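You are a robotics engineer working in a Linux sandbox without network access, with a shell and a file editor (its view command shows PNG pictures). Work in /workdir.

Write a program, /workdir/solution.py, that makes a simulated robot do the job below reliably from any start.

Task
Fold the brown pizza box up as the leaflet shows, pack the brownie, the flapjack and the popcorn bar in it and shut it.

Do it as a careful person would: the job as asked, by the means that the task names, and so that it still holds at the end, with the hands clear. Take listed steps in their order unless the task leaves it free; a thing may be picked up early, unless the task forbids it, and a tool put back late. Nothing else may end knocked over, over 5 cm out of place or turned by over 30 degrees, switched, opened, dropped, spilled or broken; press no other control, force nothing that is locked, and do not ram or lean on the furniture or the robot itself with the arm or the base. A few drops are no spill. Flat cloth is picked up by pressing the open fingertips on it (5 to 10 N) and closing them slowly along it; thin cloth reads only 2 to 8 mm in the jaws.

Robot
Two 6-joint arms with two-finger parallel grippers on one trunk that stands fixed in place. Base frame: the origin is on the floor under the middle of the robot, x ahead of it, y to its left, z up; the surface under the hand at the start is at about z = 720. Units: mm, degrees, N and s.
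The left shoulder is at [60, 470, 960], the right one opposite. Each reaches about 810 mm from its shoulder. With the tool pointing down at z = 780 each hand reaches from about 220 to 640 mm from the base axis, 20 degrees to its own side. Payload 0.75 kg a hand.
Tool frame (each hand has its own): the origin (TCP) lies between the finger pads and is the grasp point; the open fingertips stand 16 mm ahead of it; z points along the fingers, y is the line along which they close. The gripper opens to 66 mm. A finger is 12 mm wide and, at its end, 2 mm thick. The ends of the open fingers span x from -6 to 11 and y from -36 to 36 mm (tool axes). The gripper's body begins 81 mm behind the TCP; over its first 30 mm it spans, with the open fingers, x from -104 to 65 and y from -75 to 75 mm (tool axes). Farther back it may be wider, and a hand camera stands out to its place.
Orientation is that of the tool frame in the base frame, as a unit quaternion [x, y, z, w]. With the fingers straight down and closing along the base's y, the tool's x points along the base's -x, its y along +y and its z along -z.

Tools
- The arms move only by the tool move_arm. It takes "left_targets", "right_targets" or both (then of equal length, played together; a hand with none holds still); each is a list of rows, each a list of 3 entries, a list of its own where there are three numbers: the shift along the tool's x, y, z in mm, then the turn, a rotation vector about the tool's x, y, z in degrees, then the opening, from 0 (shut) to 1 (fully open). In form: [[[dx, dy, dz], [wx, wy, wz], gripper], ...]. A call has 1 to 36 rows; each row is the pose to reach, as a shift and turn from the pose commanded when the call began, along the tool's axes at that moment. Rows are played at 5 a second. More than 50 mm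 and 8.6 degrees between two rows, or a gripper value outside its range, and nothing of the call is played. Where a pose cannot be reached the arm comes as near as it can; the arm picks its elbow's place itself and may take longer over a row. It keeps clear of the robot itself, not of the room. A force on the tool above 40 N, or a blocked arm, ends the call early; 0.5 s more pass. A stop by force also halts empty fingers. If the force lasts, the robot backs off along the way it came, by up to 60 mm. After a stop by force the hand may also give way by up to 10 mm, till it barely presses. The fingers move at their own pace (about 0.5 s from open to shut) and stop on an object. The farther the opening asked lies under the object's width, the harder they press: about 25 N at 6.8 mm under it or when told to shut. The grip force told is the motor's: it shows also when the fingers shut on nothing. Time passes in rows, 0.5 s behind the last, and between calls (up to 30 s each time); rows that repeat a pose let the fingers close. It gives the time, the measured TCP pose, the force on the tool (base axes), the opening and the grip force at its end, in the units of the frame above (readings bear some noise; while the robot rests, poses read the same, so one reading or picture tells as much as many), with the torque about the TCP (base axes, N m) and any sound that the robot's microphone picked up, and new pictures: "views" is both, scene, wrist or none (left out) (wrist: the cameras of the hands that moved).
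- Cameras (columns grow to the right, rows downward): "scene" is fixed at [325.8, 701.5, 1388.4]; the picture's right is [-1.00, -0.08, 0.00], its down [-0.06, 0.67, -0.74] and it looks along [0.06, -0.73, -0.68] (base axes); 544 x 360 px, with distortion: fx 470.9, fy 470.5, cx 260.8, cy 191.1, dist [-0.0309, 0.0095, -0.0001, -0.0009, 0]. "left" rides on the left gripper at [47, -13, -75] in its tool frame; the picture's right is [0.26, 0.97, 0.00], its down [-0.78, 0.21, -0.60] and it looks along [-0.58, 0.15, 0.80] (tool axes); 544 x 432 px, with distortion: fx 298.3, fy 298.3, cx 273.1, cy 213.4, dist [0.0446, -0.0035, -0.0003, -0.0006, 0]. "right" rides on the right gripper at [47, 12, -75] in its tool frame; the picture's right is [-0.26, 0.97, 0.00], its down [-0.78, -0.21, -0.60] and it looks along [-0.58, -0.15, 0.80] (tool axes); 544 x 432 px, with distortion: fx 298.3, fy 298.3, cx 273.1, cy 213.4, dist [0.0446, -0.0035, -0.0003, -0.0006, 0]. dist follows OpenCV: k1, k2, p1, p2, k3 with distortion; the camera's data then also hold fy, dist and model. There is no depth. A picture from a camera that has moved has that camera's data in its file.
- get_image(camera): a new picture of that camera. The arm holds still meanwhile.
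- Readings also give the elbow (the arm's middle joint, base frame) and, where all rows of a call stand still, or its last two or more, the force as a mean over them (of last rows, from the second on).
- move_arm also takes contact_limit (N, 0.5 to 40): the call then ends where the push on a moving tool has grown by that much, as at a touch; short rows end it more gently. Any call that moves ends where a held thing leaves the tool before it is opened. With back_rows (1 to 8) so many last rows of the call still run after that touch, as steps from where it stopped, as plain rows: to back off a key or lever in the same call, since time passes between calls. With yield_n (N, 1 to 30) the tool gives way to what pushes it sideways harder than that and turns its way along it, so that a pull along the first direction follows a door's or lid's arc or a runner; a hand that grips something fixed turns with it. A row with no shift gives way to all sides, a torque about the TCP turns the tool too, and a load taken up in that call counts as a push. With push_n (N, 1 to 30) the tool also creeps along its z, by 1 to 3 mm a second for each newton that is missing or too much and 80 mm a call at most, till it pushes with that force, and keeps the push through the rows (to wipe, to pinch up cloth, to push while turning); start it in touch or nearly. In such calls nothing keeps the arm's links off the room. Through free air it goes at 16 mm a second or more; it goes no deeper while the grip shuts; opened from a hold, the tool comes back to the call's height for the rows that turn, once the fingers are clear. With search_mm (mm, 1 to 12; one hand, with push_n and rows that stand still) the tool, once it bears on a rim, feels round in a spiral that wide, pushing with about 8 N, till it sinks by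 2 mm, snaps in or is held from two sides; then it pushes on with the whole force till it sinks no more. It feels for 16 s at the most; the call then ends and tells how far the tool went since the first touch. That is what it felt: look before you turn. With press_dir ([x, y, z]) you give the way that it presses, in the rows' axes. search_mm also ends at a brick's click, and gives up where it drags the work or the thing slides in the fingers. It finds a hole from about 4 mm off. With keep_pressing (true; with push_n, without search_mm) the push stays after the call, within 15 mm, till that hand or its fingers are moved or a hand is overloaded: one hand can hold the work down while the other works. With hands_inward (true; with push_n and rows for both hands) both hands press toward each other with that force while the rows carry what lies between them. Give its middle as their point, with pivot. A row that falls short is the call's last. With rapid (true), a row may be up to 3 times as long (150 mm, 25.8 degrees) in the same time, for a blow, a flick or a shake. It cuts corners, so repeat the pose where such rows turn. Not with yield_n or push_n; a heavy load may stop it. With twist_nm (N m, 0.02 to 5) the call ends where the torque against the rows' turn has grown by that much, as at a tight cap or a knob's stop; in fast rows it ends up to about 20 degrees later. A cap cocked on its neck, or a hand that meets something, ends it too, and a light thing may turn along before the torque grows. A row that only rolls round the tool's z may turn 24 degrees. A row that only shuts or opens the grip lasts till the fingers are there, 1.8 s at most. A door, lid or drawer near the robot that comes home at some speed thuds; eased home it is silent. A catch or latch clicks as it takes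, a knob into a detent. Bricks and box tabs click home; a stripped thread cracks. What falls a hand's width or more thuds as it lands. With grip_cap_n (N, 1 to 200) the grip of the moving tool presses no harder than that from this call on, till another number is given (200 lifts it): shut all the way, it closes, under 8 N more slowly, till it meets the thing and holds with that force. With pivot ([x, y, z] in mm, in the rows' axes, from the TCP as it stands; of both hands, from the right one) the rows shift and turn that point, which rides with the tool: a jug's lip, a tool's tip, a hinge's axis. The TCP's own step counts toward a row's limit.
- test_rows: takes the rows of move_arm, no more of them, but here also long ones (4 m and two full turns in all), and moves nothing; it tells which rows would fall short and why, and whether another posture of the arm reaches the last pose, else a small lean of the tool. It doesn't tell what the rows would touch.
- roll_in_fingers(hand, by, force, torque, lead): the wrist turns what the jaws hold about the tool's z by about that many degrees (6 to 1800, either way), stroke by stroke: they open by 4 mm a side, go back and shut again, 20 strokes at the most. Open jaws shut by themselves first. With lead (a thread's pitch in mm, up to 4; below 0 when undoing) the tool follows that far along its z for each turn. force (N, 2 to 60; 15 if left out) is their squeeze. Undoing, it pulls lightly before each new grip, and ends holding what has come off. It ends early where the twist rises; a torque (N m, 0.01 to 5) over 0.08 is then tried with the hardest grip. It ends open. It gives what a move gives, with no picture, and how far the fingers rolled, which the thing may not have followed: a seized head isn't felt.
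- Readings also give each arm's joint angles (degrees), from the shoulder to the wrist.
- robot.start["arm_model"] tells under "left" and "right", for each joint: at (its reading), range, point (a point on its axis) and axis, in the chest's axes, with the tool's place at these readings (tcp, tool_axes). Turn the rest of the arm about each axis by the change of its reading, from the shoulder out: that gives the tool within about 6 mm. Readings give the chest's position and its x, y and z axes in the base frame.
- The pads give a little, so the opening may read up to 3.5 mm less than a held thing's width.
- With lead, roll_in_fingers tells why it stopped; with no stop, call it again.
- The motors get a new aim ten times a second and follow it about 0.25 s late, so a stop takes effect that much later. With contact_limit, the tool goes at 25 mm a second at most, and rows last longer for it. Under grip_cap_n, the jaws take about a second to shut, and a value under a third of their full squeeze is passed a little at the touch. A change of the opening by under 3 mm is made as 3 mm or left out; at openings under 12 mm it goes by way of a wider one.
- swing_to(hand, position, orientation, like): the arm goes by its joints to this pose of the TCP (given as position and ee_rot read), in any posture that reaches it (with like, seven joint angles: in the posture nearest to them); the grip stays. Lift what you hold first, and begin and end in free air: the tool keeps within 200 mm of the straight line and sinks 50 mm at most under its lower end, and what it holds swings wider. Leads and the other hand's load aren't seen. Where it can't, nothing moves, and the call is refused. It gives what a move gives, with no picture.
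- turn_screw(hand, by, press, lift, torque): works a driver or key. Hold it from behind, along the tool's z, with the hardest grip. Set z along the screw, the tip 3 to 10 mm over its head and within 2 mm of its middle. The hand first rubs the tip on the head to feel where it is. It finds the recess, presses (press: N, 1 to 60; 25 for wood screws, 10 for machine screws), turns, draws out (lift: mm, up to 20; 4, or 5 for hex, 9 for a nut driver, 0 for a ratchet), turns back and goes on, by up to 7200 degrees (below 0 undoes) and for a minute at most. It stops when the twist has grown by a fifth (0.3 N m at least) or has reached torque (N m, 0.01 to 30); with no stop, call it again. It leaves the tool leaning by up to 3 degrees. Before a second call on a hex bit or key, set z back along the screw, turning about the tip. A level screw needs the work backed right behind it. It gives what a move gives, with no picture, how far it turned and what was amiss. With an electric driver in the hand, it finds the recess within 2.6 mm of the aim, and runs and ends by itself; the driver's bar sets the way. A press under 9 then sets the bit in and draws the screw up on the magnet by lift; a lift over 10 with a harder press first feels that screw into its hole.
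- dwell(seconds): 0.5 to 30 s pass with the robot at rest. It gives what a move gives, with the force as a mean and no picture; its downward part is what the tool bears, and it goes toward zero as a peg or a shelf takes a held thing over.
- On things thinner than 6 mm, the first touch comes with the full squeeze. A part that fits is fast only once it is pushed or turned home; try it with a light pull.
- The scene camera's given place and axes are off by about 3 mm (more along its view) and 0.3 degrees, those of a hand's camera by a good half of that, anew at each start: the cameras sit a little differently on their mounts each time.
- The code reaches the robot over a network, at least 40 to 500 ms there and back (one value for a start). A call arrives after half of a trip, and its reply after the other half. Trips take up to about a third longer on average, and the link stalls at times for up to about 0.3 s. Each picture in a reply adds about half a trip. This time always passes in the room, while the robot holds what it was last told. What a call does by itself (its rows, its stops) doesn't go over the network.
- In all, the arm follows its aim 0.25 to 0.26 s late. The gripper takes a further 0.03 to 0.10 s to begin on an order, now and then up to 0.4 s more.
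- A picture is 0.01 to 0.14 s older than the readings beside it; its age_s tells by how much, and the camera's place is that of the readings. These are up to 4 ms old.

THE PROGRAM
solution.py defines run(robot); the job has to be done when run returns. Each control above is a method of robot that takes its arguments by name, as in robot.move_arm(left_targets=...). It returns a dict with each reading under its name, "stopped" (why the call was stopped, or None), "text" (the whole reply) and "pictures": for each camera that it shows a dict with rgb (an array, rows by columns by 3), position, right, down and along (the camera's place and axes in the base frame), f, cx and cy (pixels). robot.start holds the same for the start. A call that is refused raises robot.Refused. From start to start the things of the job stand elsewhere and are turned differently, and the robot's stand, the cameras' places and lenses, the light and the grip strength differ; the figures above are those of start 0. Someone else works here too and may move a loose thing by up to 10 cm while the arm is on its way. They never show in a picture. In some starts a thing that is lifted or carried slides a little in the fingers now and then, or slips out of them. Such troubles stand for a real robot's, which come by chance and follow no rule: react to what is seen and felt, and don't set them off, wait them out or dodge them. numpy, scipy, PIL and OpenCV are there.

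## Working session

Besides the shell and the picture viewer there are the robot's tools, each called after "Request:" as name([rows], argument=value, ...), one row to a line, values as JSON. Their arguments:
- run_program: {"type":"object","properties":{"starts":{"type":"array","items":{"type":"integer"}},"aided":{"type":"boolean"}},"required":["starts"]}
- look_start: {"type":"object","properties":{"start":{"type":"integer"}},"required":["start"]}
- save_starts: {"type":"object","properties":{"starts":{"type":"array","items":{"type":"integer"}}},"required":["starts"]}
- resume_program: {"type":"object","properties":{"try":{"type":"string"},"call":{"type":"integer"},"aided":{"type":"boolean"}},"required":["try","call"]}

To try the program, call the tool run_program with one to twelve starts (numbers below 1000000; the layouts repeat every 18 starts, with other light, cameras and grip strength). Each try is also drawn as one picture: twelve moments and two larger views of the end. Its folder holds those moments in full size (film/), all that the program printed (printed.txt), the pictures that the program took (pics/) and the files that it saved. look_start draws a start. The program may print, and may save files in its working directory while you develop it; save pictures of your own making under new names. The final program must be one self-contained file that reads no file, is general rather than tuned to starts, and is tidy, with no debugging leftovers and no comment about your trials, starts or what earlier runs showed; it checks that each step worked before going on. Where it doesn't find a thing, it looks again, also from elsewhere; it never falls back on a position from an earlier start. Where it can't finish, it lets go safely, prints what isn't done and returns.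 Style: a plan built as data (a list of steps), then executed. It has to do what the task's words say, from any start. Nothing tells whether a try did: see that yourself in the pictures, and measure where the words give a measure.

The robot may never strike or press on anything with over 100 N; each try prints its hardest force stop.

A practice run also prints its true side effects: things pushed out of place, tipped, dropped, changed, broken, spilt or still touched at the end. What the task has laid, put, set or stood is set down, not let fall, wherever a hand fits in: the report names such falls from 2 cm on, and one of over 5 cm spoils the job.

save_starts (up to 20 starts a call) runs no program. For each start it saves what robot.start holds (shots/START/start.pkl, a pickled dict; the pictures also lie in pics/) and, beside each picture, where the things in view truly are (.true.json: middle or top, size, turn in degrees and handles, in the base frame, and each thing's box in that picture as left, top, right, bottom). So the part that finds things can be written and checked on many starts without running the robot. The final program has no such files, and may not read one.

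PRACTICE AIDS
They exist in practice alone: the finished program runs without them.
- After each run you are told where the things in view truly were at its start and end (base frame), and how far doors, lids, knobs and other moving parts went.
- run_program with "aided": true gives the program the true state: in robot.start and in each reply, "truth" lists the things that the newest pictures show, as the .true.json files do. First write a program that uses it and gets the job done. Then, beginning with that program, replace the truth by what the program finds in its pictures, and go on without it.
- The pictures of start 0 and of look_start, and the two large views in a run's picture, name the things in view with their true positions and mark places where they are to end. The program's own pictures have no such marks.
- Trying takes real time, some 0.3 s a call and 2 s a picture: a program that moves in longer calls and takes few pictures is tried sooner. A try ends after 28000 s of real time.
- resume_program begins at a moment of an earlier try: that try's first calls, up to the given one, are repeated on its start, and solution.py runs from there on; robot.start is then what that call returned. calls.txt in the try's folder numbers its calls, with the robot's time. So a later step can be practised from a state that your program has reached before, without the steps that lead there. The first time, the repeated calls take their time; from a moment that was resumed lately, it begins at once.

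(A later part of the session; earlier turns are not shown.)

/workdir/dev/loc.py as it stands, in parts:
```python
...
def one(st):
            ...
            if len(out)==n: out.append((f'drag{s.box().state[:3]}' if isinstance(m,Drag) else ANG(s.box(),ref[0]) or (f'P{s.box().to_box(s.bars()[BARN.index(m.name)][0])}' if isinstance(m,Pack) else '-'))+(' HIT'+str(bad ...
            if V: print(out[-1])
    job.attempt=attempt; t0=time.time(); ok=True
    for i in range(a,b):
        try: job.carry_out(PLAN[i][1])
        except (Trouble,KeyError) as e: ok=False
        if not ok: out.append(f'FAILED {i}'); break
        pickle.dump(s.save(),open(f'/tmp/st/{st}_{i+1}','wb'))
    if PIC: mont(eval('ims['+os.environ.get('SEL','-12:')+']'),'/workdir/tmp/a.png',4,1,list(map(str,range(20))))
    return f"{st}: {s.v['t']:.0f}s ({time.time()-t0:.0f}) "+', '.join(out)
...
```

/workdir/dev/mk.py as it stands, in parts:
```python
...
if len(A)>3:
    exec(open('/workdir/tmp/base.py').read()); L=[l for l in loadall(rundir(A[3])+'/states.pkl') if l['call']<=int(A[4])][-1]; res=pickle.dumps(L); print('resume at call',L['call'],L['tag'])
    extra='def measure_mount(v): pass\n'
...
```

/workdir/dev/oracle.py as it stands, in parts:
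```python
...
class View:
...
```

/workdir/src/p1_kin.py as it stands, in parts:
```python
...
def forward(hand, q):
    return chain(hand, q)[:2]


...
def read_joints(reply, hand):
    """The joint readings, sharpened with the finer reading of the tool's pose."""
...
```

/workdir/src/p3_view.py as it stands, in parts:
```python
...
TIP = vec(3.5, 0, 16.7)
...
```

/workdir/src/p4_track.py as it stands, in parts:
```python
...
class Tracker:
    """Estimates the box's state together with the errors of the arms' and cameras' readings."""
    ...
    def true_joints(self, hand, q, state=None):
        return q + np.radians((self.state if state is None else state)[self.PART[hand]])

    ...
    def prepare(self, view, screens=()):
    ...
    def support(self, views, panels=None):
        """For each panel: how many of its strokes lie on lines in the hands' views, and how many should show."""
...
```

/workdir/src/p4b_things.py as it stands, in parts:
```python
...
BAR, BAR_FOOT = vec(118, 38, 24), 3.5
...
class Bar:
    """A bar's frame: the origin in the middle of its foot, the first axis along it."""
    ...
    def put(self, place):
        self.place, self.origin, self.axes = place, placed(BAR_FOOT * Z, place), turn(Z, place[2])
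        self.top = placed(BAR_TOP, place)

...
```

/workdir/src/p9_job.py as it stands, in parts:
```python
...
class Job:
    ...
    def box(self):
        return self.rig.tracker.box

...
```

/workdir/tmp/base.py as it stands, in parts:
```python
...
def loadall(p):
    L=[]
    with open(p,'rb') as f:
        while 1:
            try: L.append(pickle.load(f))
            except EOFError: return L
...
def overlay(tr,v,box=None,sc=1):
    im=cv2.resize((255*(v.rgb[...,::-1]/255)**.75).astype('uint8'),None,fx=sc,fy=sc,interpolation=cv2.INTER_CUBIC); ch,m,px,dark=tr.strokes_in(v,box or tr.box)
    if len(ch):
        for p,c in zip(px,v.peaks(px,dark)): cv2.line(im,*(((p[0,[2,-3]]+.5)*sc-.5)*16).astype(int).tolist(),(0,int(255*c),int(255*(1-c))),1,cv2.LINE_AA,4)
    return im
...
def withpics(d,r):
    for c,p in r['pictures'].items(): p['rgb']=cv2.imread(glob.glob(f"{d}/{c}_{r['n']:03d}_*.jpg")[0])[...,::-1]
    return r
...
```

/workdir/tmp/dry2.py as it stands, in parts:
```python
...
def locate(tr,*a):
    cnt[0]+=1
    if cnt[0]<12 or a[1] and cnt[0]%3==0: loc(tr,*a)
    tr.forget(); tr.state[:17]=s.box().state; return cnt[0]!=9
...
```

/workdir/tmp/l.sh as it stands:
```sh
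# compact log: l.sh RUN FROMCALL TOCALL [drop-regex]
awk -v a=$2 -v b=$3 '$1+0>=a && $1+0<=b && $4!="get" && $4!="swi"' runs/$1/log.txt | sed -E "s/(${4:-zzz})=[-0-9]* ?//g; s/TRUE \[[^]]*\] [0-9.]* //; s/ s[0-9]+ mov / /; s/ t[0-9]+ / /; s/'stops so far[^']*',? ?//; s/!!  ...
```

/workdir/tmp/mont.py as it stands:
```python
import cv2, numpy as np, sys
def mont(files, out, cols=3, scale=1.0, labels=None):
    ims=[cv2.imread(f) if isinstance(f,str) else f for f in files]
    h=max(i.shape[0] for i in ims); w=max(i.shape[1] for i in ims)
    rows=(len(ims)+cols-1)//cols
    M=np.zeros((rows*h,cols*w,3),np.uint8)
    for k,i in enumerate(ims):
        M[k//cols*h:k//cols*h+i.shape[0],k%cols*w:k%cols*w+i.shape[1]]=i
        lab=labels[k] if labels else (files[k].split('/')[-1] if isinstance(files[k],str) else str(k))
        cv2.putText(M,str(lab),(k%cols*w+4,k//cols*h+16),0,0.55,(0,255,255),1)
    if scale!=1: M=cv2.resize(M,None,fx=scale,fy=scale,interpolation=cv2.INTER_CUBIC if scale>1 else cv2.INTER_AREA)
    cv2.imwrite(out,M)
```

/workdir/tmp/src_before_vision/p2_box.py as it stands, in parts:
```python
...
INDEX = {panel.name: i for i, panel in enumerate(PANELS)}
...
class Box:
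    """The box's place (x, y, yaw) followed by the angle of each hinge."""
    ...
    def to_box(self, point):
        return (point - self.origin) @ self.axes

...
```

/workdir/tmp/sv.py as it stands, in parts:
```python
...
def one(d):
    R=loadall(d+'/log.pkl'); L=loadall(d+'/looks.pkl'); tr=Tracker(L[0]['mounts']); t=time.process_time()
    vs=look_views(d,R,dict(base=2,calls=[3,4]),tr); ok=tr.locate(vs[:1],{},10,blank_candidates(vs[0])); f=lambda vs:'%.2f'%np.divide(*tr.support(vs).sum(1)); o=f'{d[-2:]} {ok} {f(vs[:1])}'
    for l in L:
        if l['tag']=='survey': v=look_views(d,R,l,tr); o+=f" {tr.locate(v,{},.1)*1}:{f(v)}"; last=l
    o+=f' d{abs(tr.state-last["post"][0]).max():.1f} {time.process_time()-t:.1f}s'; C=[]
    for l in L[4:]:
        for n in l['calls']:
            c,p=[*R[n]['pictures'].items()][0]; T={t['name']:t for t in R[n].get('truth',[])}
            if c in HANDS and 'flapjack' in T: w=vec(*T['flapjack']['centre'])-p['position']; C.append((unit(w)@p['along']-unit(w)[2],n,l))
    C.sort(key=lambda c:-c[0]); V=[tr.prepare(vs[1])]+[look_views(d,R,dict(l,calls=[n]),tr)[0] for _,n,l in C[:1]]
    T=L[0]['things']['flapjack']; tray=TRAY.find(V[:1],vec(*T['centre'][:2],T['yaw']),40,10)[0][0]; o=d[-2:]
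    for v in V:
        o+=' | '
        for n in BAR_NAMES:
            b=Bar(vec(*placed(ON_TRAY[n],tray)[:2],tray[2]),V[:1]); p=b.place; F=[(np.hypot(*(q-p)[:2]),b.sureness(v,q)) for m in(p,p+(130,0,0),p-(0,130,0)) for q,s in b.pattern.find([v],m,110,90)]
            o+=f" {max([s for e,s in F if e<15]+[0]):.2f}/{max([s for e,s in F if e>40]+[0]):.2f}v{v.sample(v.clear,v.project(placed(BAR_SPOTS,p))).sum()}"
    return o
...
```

```bash
cd /workdir && cat > dev/rp.py <<'E'
# replay helpers for the new look format
exec(open('/workdir/tmp/base.py').read())
ABB=lambda n:''.join(w[0] for w in n.split()).upper() if ' ' in n else n
class Run:
    def __init__(s,name):
        s.d=f'/workdir/runs/{name}'; s.log={r['n']:r for r in loadall(s.d+'/log.pkl')}; s.looks=loadall(s.d+'/looks.pkl'); s.name=name
    def tracker(s,L,key='prior'):
        t=Tracker(L['mounts']); t.state,t.spread=L[key][0].copy(),L[key][1].copy(); return t
    def views(s,L,t):
        out=[]; scr=[]
        for p in L['bars'].values():
            b=Bar.__new__(Bar); b.put(p); scr.append(np.vstack([b.top,b.top-BAR*Z]))
        for name,n,base in L['views']:
            r=dict(s.log[n]); r['pictures']={name:dict(r['pictures'][name])}; out.append(t.prepare(View(name,{**s.log[base],**withpics(s.d,r)}),scr))
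        return out
    def show(s,k,key='post',t=None,sc=1,cols=3):
        L=s.looks[k]; t=t or s.tracker(L,key); vs=s.views(L,t); mont([overlay(t,v,sc=sc) for v in vs],'/workdir/tmp/a.png',cols,1,[f'{v[0]} {v[1]}' for v in L['views']])
def errs(box,ang,lim=4): return {ABB(k):(round(box[k]),round(a)) for k,a in ang.items() if abs(box[k]-a)>lim}
E
cat > tmp/e1.py <<'E'
exec(open('/workdir/dev/rp.py').read())
import multiprocessing as mp
def one(d):
    R=Run(d.split('/')[-1]); out=[]
    for k,L in enumerate(R.looks):
        if L['tag'] in('s0','s1') and L['ranges'] and list(L['ranges'].values())[0][1]==110:
            side=list(L['ranges'])[0]; ears=[side.replace('side',e+' ear') for e in('front','back')]
            t=R.tracker(L); vs=R.views(L,t); rg={**L['ranges'],**{e:(-48,4) for e in ears}}; t0=time.time(); t.locate(vs,rg,L['slid']); old=R.tracker(L,'post').box
            out.append(f"{R.name} {k} {time.time()-t0:.1f}s "+' '.join(f"{ABB(n)} {L['ang'].get(n,999):.0f}: {old[n]:.0f}->{t.box[n]:.0f}" for n in [side]+ears)+' '+str(t.support(vs)[:,[INDEX[n] for n in [side]+ears]].round().T.tolist()))
    return '\n'.join(out)
for r in mp.Pool(2).imap(one,sorted(glob.glob('runs/027*'))): print(r)
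E
export OMP_NUM_THREADS=1; python3 tmp/e1.py
```

```text
027_start0 14 2.4s FS 69: 87->87 FFE 0: 0->2 FBE 0: 0->2 [[10.0, 12.0], [0.0, 0.0], [5.0, 11.0]]
027_start0 22 2.3s NS 93: 93->92 NFE -37: 0->-34 NBE -37: -36->-37 [[20.0, 24.0], [0.0, 0.0], [9.0, 10.0]]
027_start1 12 2.3s FS 94: 94->94 FFE -39: 0->-1 FBE -39: 0->-25 [[16.0, 16.0], [5.0, 11.0], [0.0, 0.0]]
027_start1 18 2.6s NS 87: 87->87 NFE -13: 0->-12 NBE -13: 0->-11 [[24.0, 24.0], [9.0, 11.0], [0.0, 0.0]]
027_start13 12 2.4s FS 86: 87->87 FFE -10: 0->-48 FBE -10: 0->-10 [[14.0, 14.0], [0.0, 0.0], [9.0, 11.0]]
027_start13 18 2.4s NS 92: 91->91 NFE -32: 0->-32 NBE -32: 0->-0 [[20.0, 23.0], [10.0, 11.0], [1.0, 3.0]]
027_start14 12 2.6s FS 86: 88->86 FFE -9: 0->-5 FBE -9: 0->-8 [[14.0, 15.0], [0.0, 0.0], [11.0, 11.0]]
027_start14 18 2.5s NS 90: 90->90 NFE -24: 0->-21 NBE -24: 0->-25 [[22.0, 23.0], [0.0, 0.0], [7.0, 10.0]]
027_start15 12 2.5s FS 87: 89->89 FFE -12: 0->-48 FBE -12: 0->-13 [[16.0, 16.0], [0.0, 0.0], [10.0, 11.0]]
027_start15 18 2.4s NS 90: 90->89 NFE -25: 0->-30 NBE -25: 0->-25 [[24.0, 24.0], [0.0, 0.0], [8.0, 10.0]]
027_start16 12 2.5s FS 82: 82->87 FFE -1: 0->-48 FBE -1: 0->-1 [[12.0, 12.0], [0.0, 0.0], [9.0, 11.0]]
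027_start16 14 2.1s FS 94: 95->95 FFE -37: 0->-48 FBE -37: -0->3 [[4.0, 4.0], [0.0, 0.0], [4.0, 6.0]]
027_start16 18 2.6s NS 90: 90->89 NFE -26: 0->-26 NBE -26: 0->-26 [[14.0, 14.0], [0.0, 0.0], [8.0, 10.0]]
027_start17 14 2.5s FS 85: 87->87 FFE -8: 0->-9 FBE -8: 0->-6 [[22.0, 26.0], [8.0, 8.0], [11.0, 11.0]]
027_start17 24 2.4s NS 93: 93->92 NFE -36: 0->-48 NBE -36: 0->-37 [[13.0, 13.0], [0.0, 0.0], [11.0, 11.0]]
027_start2 10 2.5s FS 93: 93->93 FFE -37: 0->-39 FBE -37: 0->-38 [[14.0, 17.0], [0.0, 0.0], [11.0, 11.0]]
027_start2 22 2.5s NS 88: 89->89 NFE -18: -21->-21 NBE -18: -0->-13 [[20.0, 24.0], [7.0, 11.0], [0.0, 0.0]]
027_start5 18 2.3s FS 92: 97->93 FFE -33: 0->4 FBE -33: 0->-33 [[20.0, 21.0], [0.0, 0.0], [9.0, 11.0]]
027_start5 28 1.7s NS 87: 90->89 NFE -13: 0->-34 NBE -13: 0->-8 [[19.0, 22.0], [0.0, 0.0], [5.0, 10.0]]
027_start6 12 2.5s FS 82: 82->81 FFE -1: 0->0 FBE -1: -0->-1 [[8.0, 9.0], [4.0, 5.0], [7.0, 11.0]]
027_start6 14 2.3s FS 94: 96->96 FFE -40: 0->4 FBE -40: -0->-41 [[20.0, 21.0], [0.0, 0.0], [6.0, 8.0]]
027_start6 20 2.4s NS 48: 49->49 NFE 0: 0->-1 NBE 0: 0->2 [[12.0, 21.0], [0.0, 0.0], [11.0, 11.0]]
027_start6 24 2.2s NS 90: 90->90 NFE -26: 0->-25 NBE -26: -26->-26 [[19.0, 24.0], [0.0, 0.0], [10.0, 11.0]]

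027_start9 10 2.2s FS 90: 91->91 FFE -24: 0->-24 FBE -24: 0->3 [[9.0, 12.0], [0.0, 0.0], [5.0, 11.0]]
027_start9 26 1.7s NS 87: 95->95 NFE -12: 0->-48 NBE -12: 0->-18 [[12.0, 14.0], [0.0, 0.0], [7.0, 11.0]]
```

```bash
cd /workdir && cat > tmp/s1.py <<'E'
import sys; A=sys.argv[1:]
exec(open('/workdir/dev/rp.py').read())
ims=[];lab=[]
for a in A:
    n,k=a.split(':'); R=Run(n if '_' in n else sorted(glob.glob(f'/workdir/runs/*_start{n}'))[-1].split('/')[-1]); L=R.looks[int(k)]; t=R.tracker(L,'post'); print(a,L['tag'],L['ranges'],errs(t.box,L['ang']),t.box.state[:3],L['box'])
    for v,w in zip(R.views(L,t),L['views']):
        if v.name!='scene': ims.append(overlay(t,v)); lab.append(f'{a} {w[0]} {w[1]}')
mont(ims,'/workdir/tmp/a.png',2 if len(ims)<5 else 3,1,lab)
E
python3 tmp/s1.py 0:14 9:26
```

```text
0:14 s0 {'far side': (-2, 110)} {'FS': (87, 69)} [325.54 -98.85 189.15] [326. -97. 189.]
9:26 s1 {'near side': (np.float64(1.7927917294115048), 110)} {'NS': (95, 87), 'NFE': (0, -12), 'NBE': (0, -12), 'FBE': (0, -24)} [402.67 -62.37 183.28] [406. -61. 184.]
```

View /workdir/tmp/a.png

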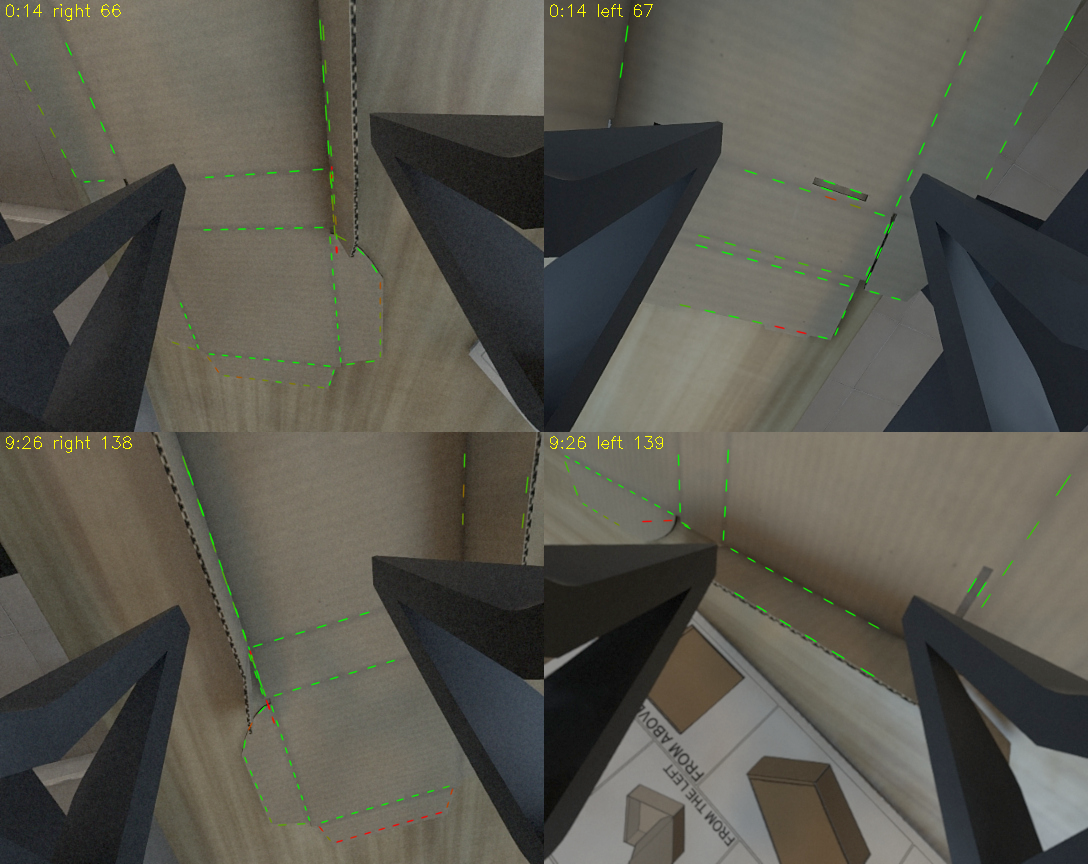

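```bash
cd /workdir && sed -i 's/\$4!="get" \&\& \$4!="swi"/$4=="mov"/' tmp/l.sh && grep -n "Lock" runs/027_start5/out.txt | head -4; bash tmp/l.sh 027_start5 243 275; python3 tmp/e1.py >/dev/null 2>&1 & cd /workdir; for s in 0 1 2 6 9 13 14 15 16; do echo -n "$s: "; grep "click" runs/027_start$s/log.txt | sed -E 's/^([0-9]+) .*!! /\1 /' | cut -c1-80 | tr '\n' ' '; echo; done; wait
```

```text
41:286 Lock 
42:293 Lock top=57/69 inner=51/38 NS=80/76 FBE=89
43:329 Lock NS=76/72 FBE=86
44:364 Lock FBE=82
243 r5: e[2.9 2.8 -3 ] F[-4 -3 -6] g1.8/26.7 
244 l7: e[-1.2 -1.3 1.6] F[2 -4 3] g0.0/21.3 
245 l27: e[1.8 2.2 -0.6] F[7 -11 4] g0.0/21.7 
246 l15: e[0.6 1.6 -1.7] F[0 0 -6] g65.9/0.0 
247 r11: e[-3.6 -1.3 2.2] F[-0 -0 -6] g65.9/0.0 
251 l32: e[-0.8 1.4 7.6] F[-7 4 -0] g65.9/0.0 
252 r36: e[0.6 0.6 -0.6] F[4 1 -2] g65.9/0.1 
253 r24: e[5.1 2 -6.7] F[7 14 2] g65.9/0.1 
255 r2: e[2.3 -2.8 -0.1] F[8 14 2] g65.9/0.1 
256 z[0.4 3.1] r9: e[-1 -1.2 0.4] F[4 5 18] g65.5/0.0 
257 z[1.7 2.6] r7: e[0.4 3.9 -0.6] F[-5 -14 16] g60.8/6.3 
258 r35: e[0.9 6.5 -1.2] F[1 -3 15] g50.4/8.0 
259 r17: e[-3.2 1.9 -0.9] F[7 15 1] g65.5/0.0 
261 r10: e[-2.3 2.9 -0.9] F[-8 -8 -3] g65.5/0.1 
264 r36: e[1.5 -0.4 0.5] F[1 4 2] g65.5/0.0 
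265 r2: e[2 -0.3 0.6] F[7 13 2] g65.5/0.1 
267 r3: e[0.8 0.6 -0.2] F[-1 -1 3] g65.5/0.0 
268 z[2.7 -0.2] r9: e[0.6 -1 -0.1] F[1 3 20] g64.8/0.1 
269 z[2.7 2.8] r7: e[0.7 -2.5 -0.1] F[-6 -12 15] g60.5/6.7 
270 r36: e[1.6 -0.3 -0.3] F[-2 -8 15] g50.0/0.1 
271 r17: e[0 -0.4 0.4] F[6 13 0] g65.5/0.1 
273 r8: e[-0.6 -2 1.8] F[-3 -8 -3] g65.5/0.0 
0: 
1: 243 ['heard: click, click'] 
2: 206 ['heard: click, click'] 
6: 227 ['heard: click, click'] 
9: 302 ['heard: click, click'] 
13: 401 ['heard: click, click'] 
14: 219 ['heard: click, click'] 
15: 223 ['heard: click, click'] 
16: 236 ['heard: click, click'] 
```

```bash
cd /workdir && sed -n '/^== 286 Lock/,/^== 329 Lock/p' runs/027_start5/log.txt | cut -c1-175 | head -50; echo; sed -n '/^== STEP 6/,/^== STEP 7/p' runs/027_start6/log.txt | grep " mov " | tail -18 | cut -c1-150
```

```text
== 286 Lock 
294 t804 s6 mov r36: e[-0.   0.9  0.5] F[1. 1. 2.] T0.06 g65.9/0.1   
295 t808 s6 mov r13: e[-2.2  1.1  0.4] F[-1.  1.  3.] T0.11 g65.9/0.0   
296 t812 s6 mov l18: e[ 1.3  0.4 -3.8] F[ 2. -6.  3.] T-0.13 g65.9/0.0   
297 t0 s6 get  TRUE [273.0, -109.0, 721.0] 195.0 t0 inner=2 top=12 FBE=93 NBE=98 FS=92 FFE=86 NS=87 NFE=86 
298 t0 s6 get  TRUE [273.0, -109.0, 721.0] 195.0 t0 inner=2 top=12 FBE=93 NBE=98 FFE=86 FS=92 NS=87 NFE=86 
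      57 EST [ 274.8 -108.9  194.8] top=13 NS=87 NFE=86 NBE=97 FS=93 FFE=89 FBE=91 sup 0.94/69 0.1s
299 t815 s6 mov r6: e[-2.4 -1.4  1.9] F[4. 2. 4.] T0.09 g0.0/20.1   
300 t817 s6 mov z[3. 3.] r7: e[-1.9 -2.3  2.5] F[ 6.  5. 26.] T0.21 g0.0/19.8   
301 t819 s6 mov z[0.5 0.5] l8: e[ 0.   1.2 -1.2] F[ 2. -4.  3.] T-0.09 g0.0/21.6   
302 t827 s6 mov l34: e[-3.4 -4.4 -4.4] F[  3. -10.   5.] T-0.08 g48.6/0.4   
303 t829 s6 mov l4: e[-3.3 -4.  -3.6] F[  1. -11.   5.] T-0.05 g51.8/0.8   
304 t831 s6 mov l6: e[-3.4 -2.5 -2.6] F[  2. -11.   5.] T0.05 g43.6/0.0   
305 t833 s6 mov l8: e[-3.3 -0.7 -0. ] F[  2. -11.   4.] T0.05 g33.5/0.1   
306 t835 s6 mov l5: e[-2.4 -2.5 -2.9] F[  3. -13.   5.] T0.06 g30.6/0.0   
307 t838 s6 mov l11: e[-2.8 -3.  -2.2] F[  2. -12.   3.] T0.08 g30.6/0.1   
308 t841 s6 mov l10: e[-1.   4.1  3.4] F[-3. 17.  1.] T-0.32 g0.7/26.8   
309 t844 s6 mov l12: e[ 1.6 -1.8 -2.2] F[ 3. -7. 12.] T0.58 g0.7/27.1   
310 t846 s6 mov l8: e[1.7 4.  3.9] F[-2. 14. -0.] T-0.09 g13.0/0.1   
311 t850 s6 mov l16: e[ 1.8 -2.1  2.6] F[  4. -13.  26.] T0.47 g0.7/26.7   
312 t854 s6 mov l10: e[ 0.1 -1.5 -2.9] F[-3. 12. -3.] T-0.13 g13.7/0.1   
313 t858 s6 mov z[7.3 7.5] l16: e[ 0.4 -9.4 -4. ] F[  3. -15.  22.] T0.46 g1.1/27.2   
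314 t861 s6 mov z[6.7 5.6] l10: e[ 0.5 -2.6 -5.6] F[-3. 14. -4.] T-0.11 g14.4/0.1   
315 t865 s6 mov z[5.5 5.7] l18: e[ 0.5 -9.1 -5.9] F[  3. -15.  23.] T0.42 g1.4/27.3   
316 t868 s6 mov z[7.8 6.7] l11: e[ 0.  -3.2 -4.4] F[-2. 13. -6.] T-0.08 g14.0/0.1   
317 t871 s6 mov z[6.7 6.9] l12: e[ 0.2 -8.9 -4.7] F[  3. -14.  14.] T0.51 g1.4/26.9   
318 t874 s6 mov z[7.4 6.4] l8: e[-0.6 -3.  -4.8] F[-3. 12. -5.] T-0.07 g13.7/0.1   
319 t878 s6 mov z[5.8 6.1] l18: e[-0.6 -9.2 -5.5] F[  3. -15.  23.] T0.41 g1.4/26.4   
320 t881 s6 mov z[6.7 5.7] l11: e[ 0.6 -2.6 -5.5] F[-3. 13. -5.] T-0.08 g13.7/0.0   
321 t886 s6 mov z[5.6 5.8] l18: e[ 0.7 -9.8 -5.8] F[  4. -14.  22.] T0.40 g1.4/27.0   
322 t889 s6 mov z[6.7 5.6] l11: e[-0.1 -3.2 -5.6] F[-3. 12. -5.] T-0.05 g14.0/0.0   
323 t893 s6 mov z[5.1 5.4] l18: e[-0.2 -9.9 -6.2] F[  3. -14.  22.] T0.40 g1.8/26.2   
324 t897 s6 mov z[7.2 6.2] l11: e[-0.3 -3.3 -5. ] F[-3. 12. -6.] T-0.12 g13.7/0.0   
325 t900 s6 mov l11: e[-1.5 -1.8 -4.8] F[ 1.  1. -5.] T0.11 g65.9/0.1   
326 t902 s6 mov r9: e[ 2.2 -3.2  0.3] F[ 1. -0. -6.] T-0.12 g65.9/0.2   
327 t0 s6 get  TRUE [273.0, -106.0, 722.0] 195.0 t0 NBE=99 FBE=90 FFE=88 inner=38 NS=76 FS=90 NFE=86 top=69 
328 t0 s6 get  TRUE [273.0, -106.0, 722.0] 195.0 t0 NBE=99 FBE=90 FFE=88 inner=38 NS=76 FS=90 NFE=86 top=69 
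329 t0 s6 get  TRUE [273.0, -106.0, 722.0] 195.0 t0 NBE=99 FBE=90 FFE=88 inner=38 FS=90 NS=76 NFE=86 top=69 
      58 EST [ 276.1 -105.7  194.6] front=1 top=57 inner=51 NS=80 NFE=88 NBE=98 FS=92 FFE=89 FBE=89 sup 0.87/110 2.7s
== 293 Lock top=57/69 inner=51/38 NS=80/76 FBE=89
330 t908 s6 mov r3: e[-0.1  0.   1.7] F[-1.  0. -4.] T0.06 g65.9/0.0   
331 t910 s6 mov l8: e[-0.4 -0.1  3.2] F[-3.  8. -4.] T-0.07 g65.9/0.1   
332 t0 s6 get  TRUE [273.0, -106.0, 722.0] 195.0 t0 inner=37 NBE=98 FBE=90 top=69 FFE=88 FS=90 NS=76 NFE=86 
333 t0 s6 get  TRUE [273.0, -106.0, 722.0] 195.0 t0 inner=37 NBE=98 FBE=90 top=69 FFE=88 FS=90 NS=76 NFE=86 
      59 EST [ 276.  -106.7  194.6] front=2 top=57 inner=51 NS=80 NFE=88 NBE=98 FS=91 FFE=89 FBE=89 sup 0.89/92 0.1s
334 t913 s6 mov r6: e[ 1.6  1.8 -1.5] F[4. 1. 4.] T0.11 g0.0/20.8   
335 t916 s6 mov z[3.1 3.1] r7: e[-3.6 -0.4  2.6] F[ 8.  6. 30.] T0.39 g0.0/21.7   
336 t918 s6 mov l8: e[-1.7 -1.   0.5] F[ 1. -2.  4.] T-0.05 g32.0/0.0   
337 t922 s6 mov l18: e[-2.7 -2.7 -4.4] F[ 2. -9.  5.] T-0.05 g48.2/0.5   
338 t924 s6 mov l4: e[-0.5 -2.  -4.1] F[  2. -10.   3.] T0.02 g37.1/0.1   

210 t580 s6 mov l8: e[ 0.1  0.3 -0.2] F[  5. -14.   0.] T0.13 g65.5/0.1   
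213 t589 s6 mov r30: e[ 0.  -0.3 -5.6] F[8. 5. 3.] T0.07 g66.0/0.0   
214 t592 s6 mov l14: e[-1.1  1.5  1.2] F[-5.  6. -4.] T-0.08 g65.5/0.0   
217 t595 s6 mov r6: e[ 0.3  1.1 -0.4] F[7. 4. 4.] T0.08 g0.0/22.9   
218 t597 s6 mov z[3.1 3.1] r7: e[-1.5 -1.2  2.5] F[ 8.  6. 24.] T0.34 g0.0/23.6   
219 t600 s6 mov z[2.1 2.1] l8: e[-1.3  1.6  0.6] F[ 4. -3.  5.] T0.03 g0.0/23.1   
220 t607 s6 mov l34: e[ 0.5 -2.2 -2.3] F[ 4. -7.  4.] T0.10 g52.0/0.0   
221 t609 s6 mov l4: e[ 0.5 -1.  -1.2] F[ 4. -7.  6.] T0.12 g52.0/0.2   
222 t611 s6 mov l6: e[ 0.1 -0.1  1.6] F[  4. -10.   9.] T0.11 g45.5/3.5   
223 t613 s6 mov l8: e[0.4 0.6 1. ] F[  5. -10.   5.] T0.15 g33.5/2.6   
224 t615 s6 mov l5: e[ 0.7 -1.3 -1.8] F[ 3. -4.  1.] T0.15 g29.0/1.5   !! ['stopped in row 5 (left hand): the held thing left the tool; the commanded 
225 t618 s6 mov l11: e[ 0.1 -0.4  0.3] F[ 3. -7.  0.] T0.20 g29.5/3.2   
226 t621 s6 mov l10: e[0.7 3.2 5.9] F[-6. 12. -6.] T-0.51 g8.8/30.8   
227 t624 s6 mov l12: e[-4.4 -3.6  5.9] F[  5. -12.  11.] T0.61 g9.2/32.1   !! ['heard: click, click']
228 t627 s6 mov l11: e[0.8 2.1 6. ] F[-5. 13. -3.] T-0.14 g0.0/25.2   
229 t630 s6 mov l13: e[ 2.1 -0.9 -0.7] F[ 2. -4. 14.] T0.18 g0.0/24.5   
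230 t634 s6 mov l13: e[0.8 1.1 7.8] F[-1.  3. -4.] T0.01 g65.8/0.0   
231 t636 s6 mov r9: e[-3.3 -6.6 20.7] F[-1. -1. -5.] T0.02 g66.0/0.0   
```

```bash
cd /workdir && cat > tmp/e2.py <<'E'
exec(open('/workdir/dev/rp.py').read())
np.set_printoptions(precision=0)
for d in sorted(glob.glob('runs/027*')):
    R=Run(d.split('/')[-1]); lines=[l for l in open(d+'/log.txt') if ' s6 mov' in l]
    for i,l in enumerate(lines):
        if re.search(r'mov z\[.*\] l\d',l):
            n=int(l.split()[0]); r=R.log[n]; B=Box(r['track'][:Box.SIZE]); t=Tracker({}); t.state=r['track']; q=t.true_joints('left',read_joints(r,'left')); p,rot=forward('left',q); z=rot[:,2]@B.axes
            print(R.name,n,B.state[:3],'top %.0f lean %.0f pitch %.0f'%(B['top'],np.degrees(np.arctan2(z[1],-z[2])),np.degrees(np.arcsin(z[0]))),B.to_box(p+rot@TIP),np.degrees(q),lines[i+1].split('mov')[1][:45]); break
E
python3 tmp/e2.py; sed -n '/^== STEP 0/,$p' runs/027_start7/log.txt | grep " mov .*z\[\|^==\|EST" | head -48 | cut -c1-130 | sed 's/ t[0-9]* s0 mov//'
```

```text
027_start0 177 [369. -70. 185.] top 0 lean 2 pitch -0 [  21. -163.   -0.] [-54.  41.  93.  -2.  44. 122.]  z[0.6 0.7] l7: e[ 1.5  0.2 -2.1] F[  3. -12.
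027_start1 235 [ 334. -110.  164.] top 11 lean 10 pitch -12 [   1. -205.    1.] [-48.  41.  95.  -4.  29. -31.]  l34: e[-1.3 -0.4 -2.1] F[ 6. -6.  4.] T0.11 
027_start13 392 [ 336. -108.  164.] top 14 lean 10 pitch -12 [   0. -205.    1.] [-48.  41.  94.  -4.  29. -30.]  l34: e[-1.8 -5.2 -2.6] F[ 7. -7.  7.] T0.01 
027_start14 211 [319. -70. 200.] top 11 lean 26 pitch 12 [ -20. -204.    1.] [-47.  31. 126. -80.  21.  12.]  l33: e[-0.7 -1.6 -3.6] F[  2. -10.   5.] T0.
027_start15 189 [331. -48. 194.] top 0 lean 2 pitch 0 [   1. -166.    0.] [-56.  36. 104.  -1.  38. -70.]  z[1.4 0.4] l7: e[-0.5  3.3 -1.9] F[  2. -11.
027_start16 182 [405. -13. 202.] top 0 lean 3 pitch -0 [   0. -161.    3.] [-49.  37. 101.  -1.  39. -69.]  z[1.7 1.6] l7: e[-0.7 -1.2 -1.1] F[  1. -10.
027_start2 173 [385.  30. 171.] top 0 lean 2 pitch 0 [   1. -165.   -0.] [-37.  40.  96.  -3.  43. -25.]  z[1.3 1.3] l7: e[ 0.2  1.5 -1.5] F[ 6. -9. 1
027_start5 301 [ 275. -109.  195.] top 13 lean 10 pitch 12 [ -20. -203.    1.] [-56.  35. 109. -27.  34. -48.]  l34: e[-3.4 -4.4 -4.4] F[  3. -10.   5.] T-0
027_start6 194 [379. -49. 188.] top 0 lean 3 pitch -0 [  -0. -164.    1.] [-50.  41.  94.  -2.  43. 123.]  z[1.4 1.9] l7: e[-0.6  2.5 -1.2] F[  3. -10.
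027_start9 205 [348. -71. 182.] top 0 lean 2 pitch 1 [  21. -166.    1.] [-55.  40.  95.  -3.  43. 126.]  z[1.4 2.1] l7: e[-0.2  3.2 -1.1] F[  4. -12.
== STEP 0 t80
      10 EST [307.1  31.4 148.7]  sup 0.77/69 0.1s
40 z[2.9 2.9] r7: e[-1.4 -0.2  0.1] F[-0.  7. 13.] T0.32 g65.7/0.0   
41 z[3.  2.7] r8: e[-0.5  3.6 -0.1] F[  3. -11.   6.] T-0.08 g66.1/0.0   
      11 EST [298.  -21.5 146.9]  sup 0.83/79 1.0s
== 36 Drag [298. -22. 147.] 
== 36 Crease 
      12 EST [298.  -20.6 146.5]  sup 0.83/45 0.1s
48 z[0.5 3.1] r9: e[-2.4 -1.8  0.5] F[-1. -3. 18.] T0.49 g65.7/0.0   
49 z[2.5 2.9] r7: e[1.3 0.5 0. ] F[-7. -9. 10.] T-0.43 g57.4/4.2   
50 z[4.3 4.3] r17: e[ 22.1   1.4 -14.7] F[-3.  3. 10.] T0.05 g0.0/6.4   
      13 EST [305.7 -26.5 145.5] FS=-1 sup 0.80/129 1.2s
== 44 Crease 
      14 EST [306.2 -25.6 145.5] FS=-1 sup 0.81/44 0.1s
59 z[0.6 3.3] r9: e[-1.4 -0.1  0.6] F[ 1.  6. 21.] T0.71 g65.4/0.0   
60 z[2.8 3.1] r7: e[0.1 0.5 0.3] F[-7. -7. 11.] T-0.42 g56.2/9.2   
61 z[7.8 4.7] r17: e[ 21.8  -0.9 -12.7] F[-1.  2.  9.] T-0.01 g5.7/0.0   
      15 EST [311.8 -26.4 145. ] FS=-1 sup 0.81/129 1.3s
== 55 Crease 
      16 EST [312.4 -25.2 145. ] FS=-1 sup 0.81/39 0.1s
70 z[0.6 3.3] r9: e[-1.9  0.2  0.6] F[ 1. -0. 19.] T0.60 g65.7/0.2   
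71 z[2.9 3.3] r7: e[-2.5  0.8  0.3] F[-8. -4. 12.] T-0.51 g57.8/12.2   
72 z[4.8 4.8] r17: e[ 23.9   0.3 -14.2] F[-1.  2.  7.] T0.08 g0.0/0.1   
      17 EST [324.3 -30.7 143.6] FS=-1 sup 0.82/129 1.6s
== 66 Crease 
      18 EST [324.5 -30.4 143.8] FS=-1 sup 0.80/67 0.1s
81 z[3.3 3.2] r7: e[-1.4 -1.4  0.5] F[ 1. -6. 14.] T0.53 g66.1/0.2   
82 z[3.2 3.1] r4: e[-1.8  2.9  0.2] F[ -2. -12.   2.] T-0.07 g66.1/0.1   
      19 EST [297.3 -51.8 143.8] FS=-1 sup 0.80/76 1.0s
== 77 Drag [297. -52. 144.] 
== 77 Crease 
      20 EST [298.1 -50.2 143.4] FS=-1 sup 0.79/41 0.1s
89 z[0.5 3.3] r9: e[-0.1 -0.1  0.5] F[ 1. 13. 21.] T0.71 g65.7/0.1   
90 z[2.7 3.1] r7: e[-3.   0.4  0.2] F[-7. -7. 10.] T-0.45 g57.8/8.3   
      21 EST [305.9 -51.9 142.3] FS=-1 sup 0.80/124 1.7s
== 85 Crease 
      22 EST [305.8 -50.5 142.2] FS=-1 sup 0.78/47 0.1s
100 z[0.6 3.3] r9: e[-0.9 -0.8  0.6] F[ 1.  8. 20.] T0.59 g65.7/0.1   
101 z[2.4 3. ] r7: e[ 0.7  1.1 -0. ] F[-7. -6. 10.] T-0.47 g59.3/7.0   
102 z[7.9 4.6] r17: e[ 20.1   1.4 -12.7] F[-1.  3.  9.] T0.01 g6.1/0.1   
      23 EST [314.5 -57.6 141.4]  sup 0.79/137 1.6s
== 96 Crease 
      24 EST [314.7 -55.9 141.3]  sup 0.78/48 0.1s
111 z[0.7 3.4] r9: e[-1.9 -1.   0.7] F[ 1.  4. 23.] T0.53 g65.7/0.0   
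112 z[2.9 3. ] r7: e[-2.  -0.7  0.2] F[-7. -2. 12.] T-0.41 g58.5/6.4   
113 z[4.3 4.3] r17: e[ 20.3  -0.4 -14.7] F[-2.  5.  8.] T0.05 g0.0/24.9   
      25 EST [323.6 -61.8 142. ]  sup 0.82/135 1.3s
== 107 Crease 
```

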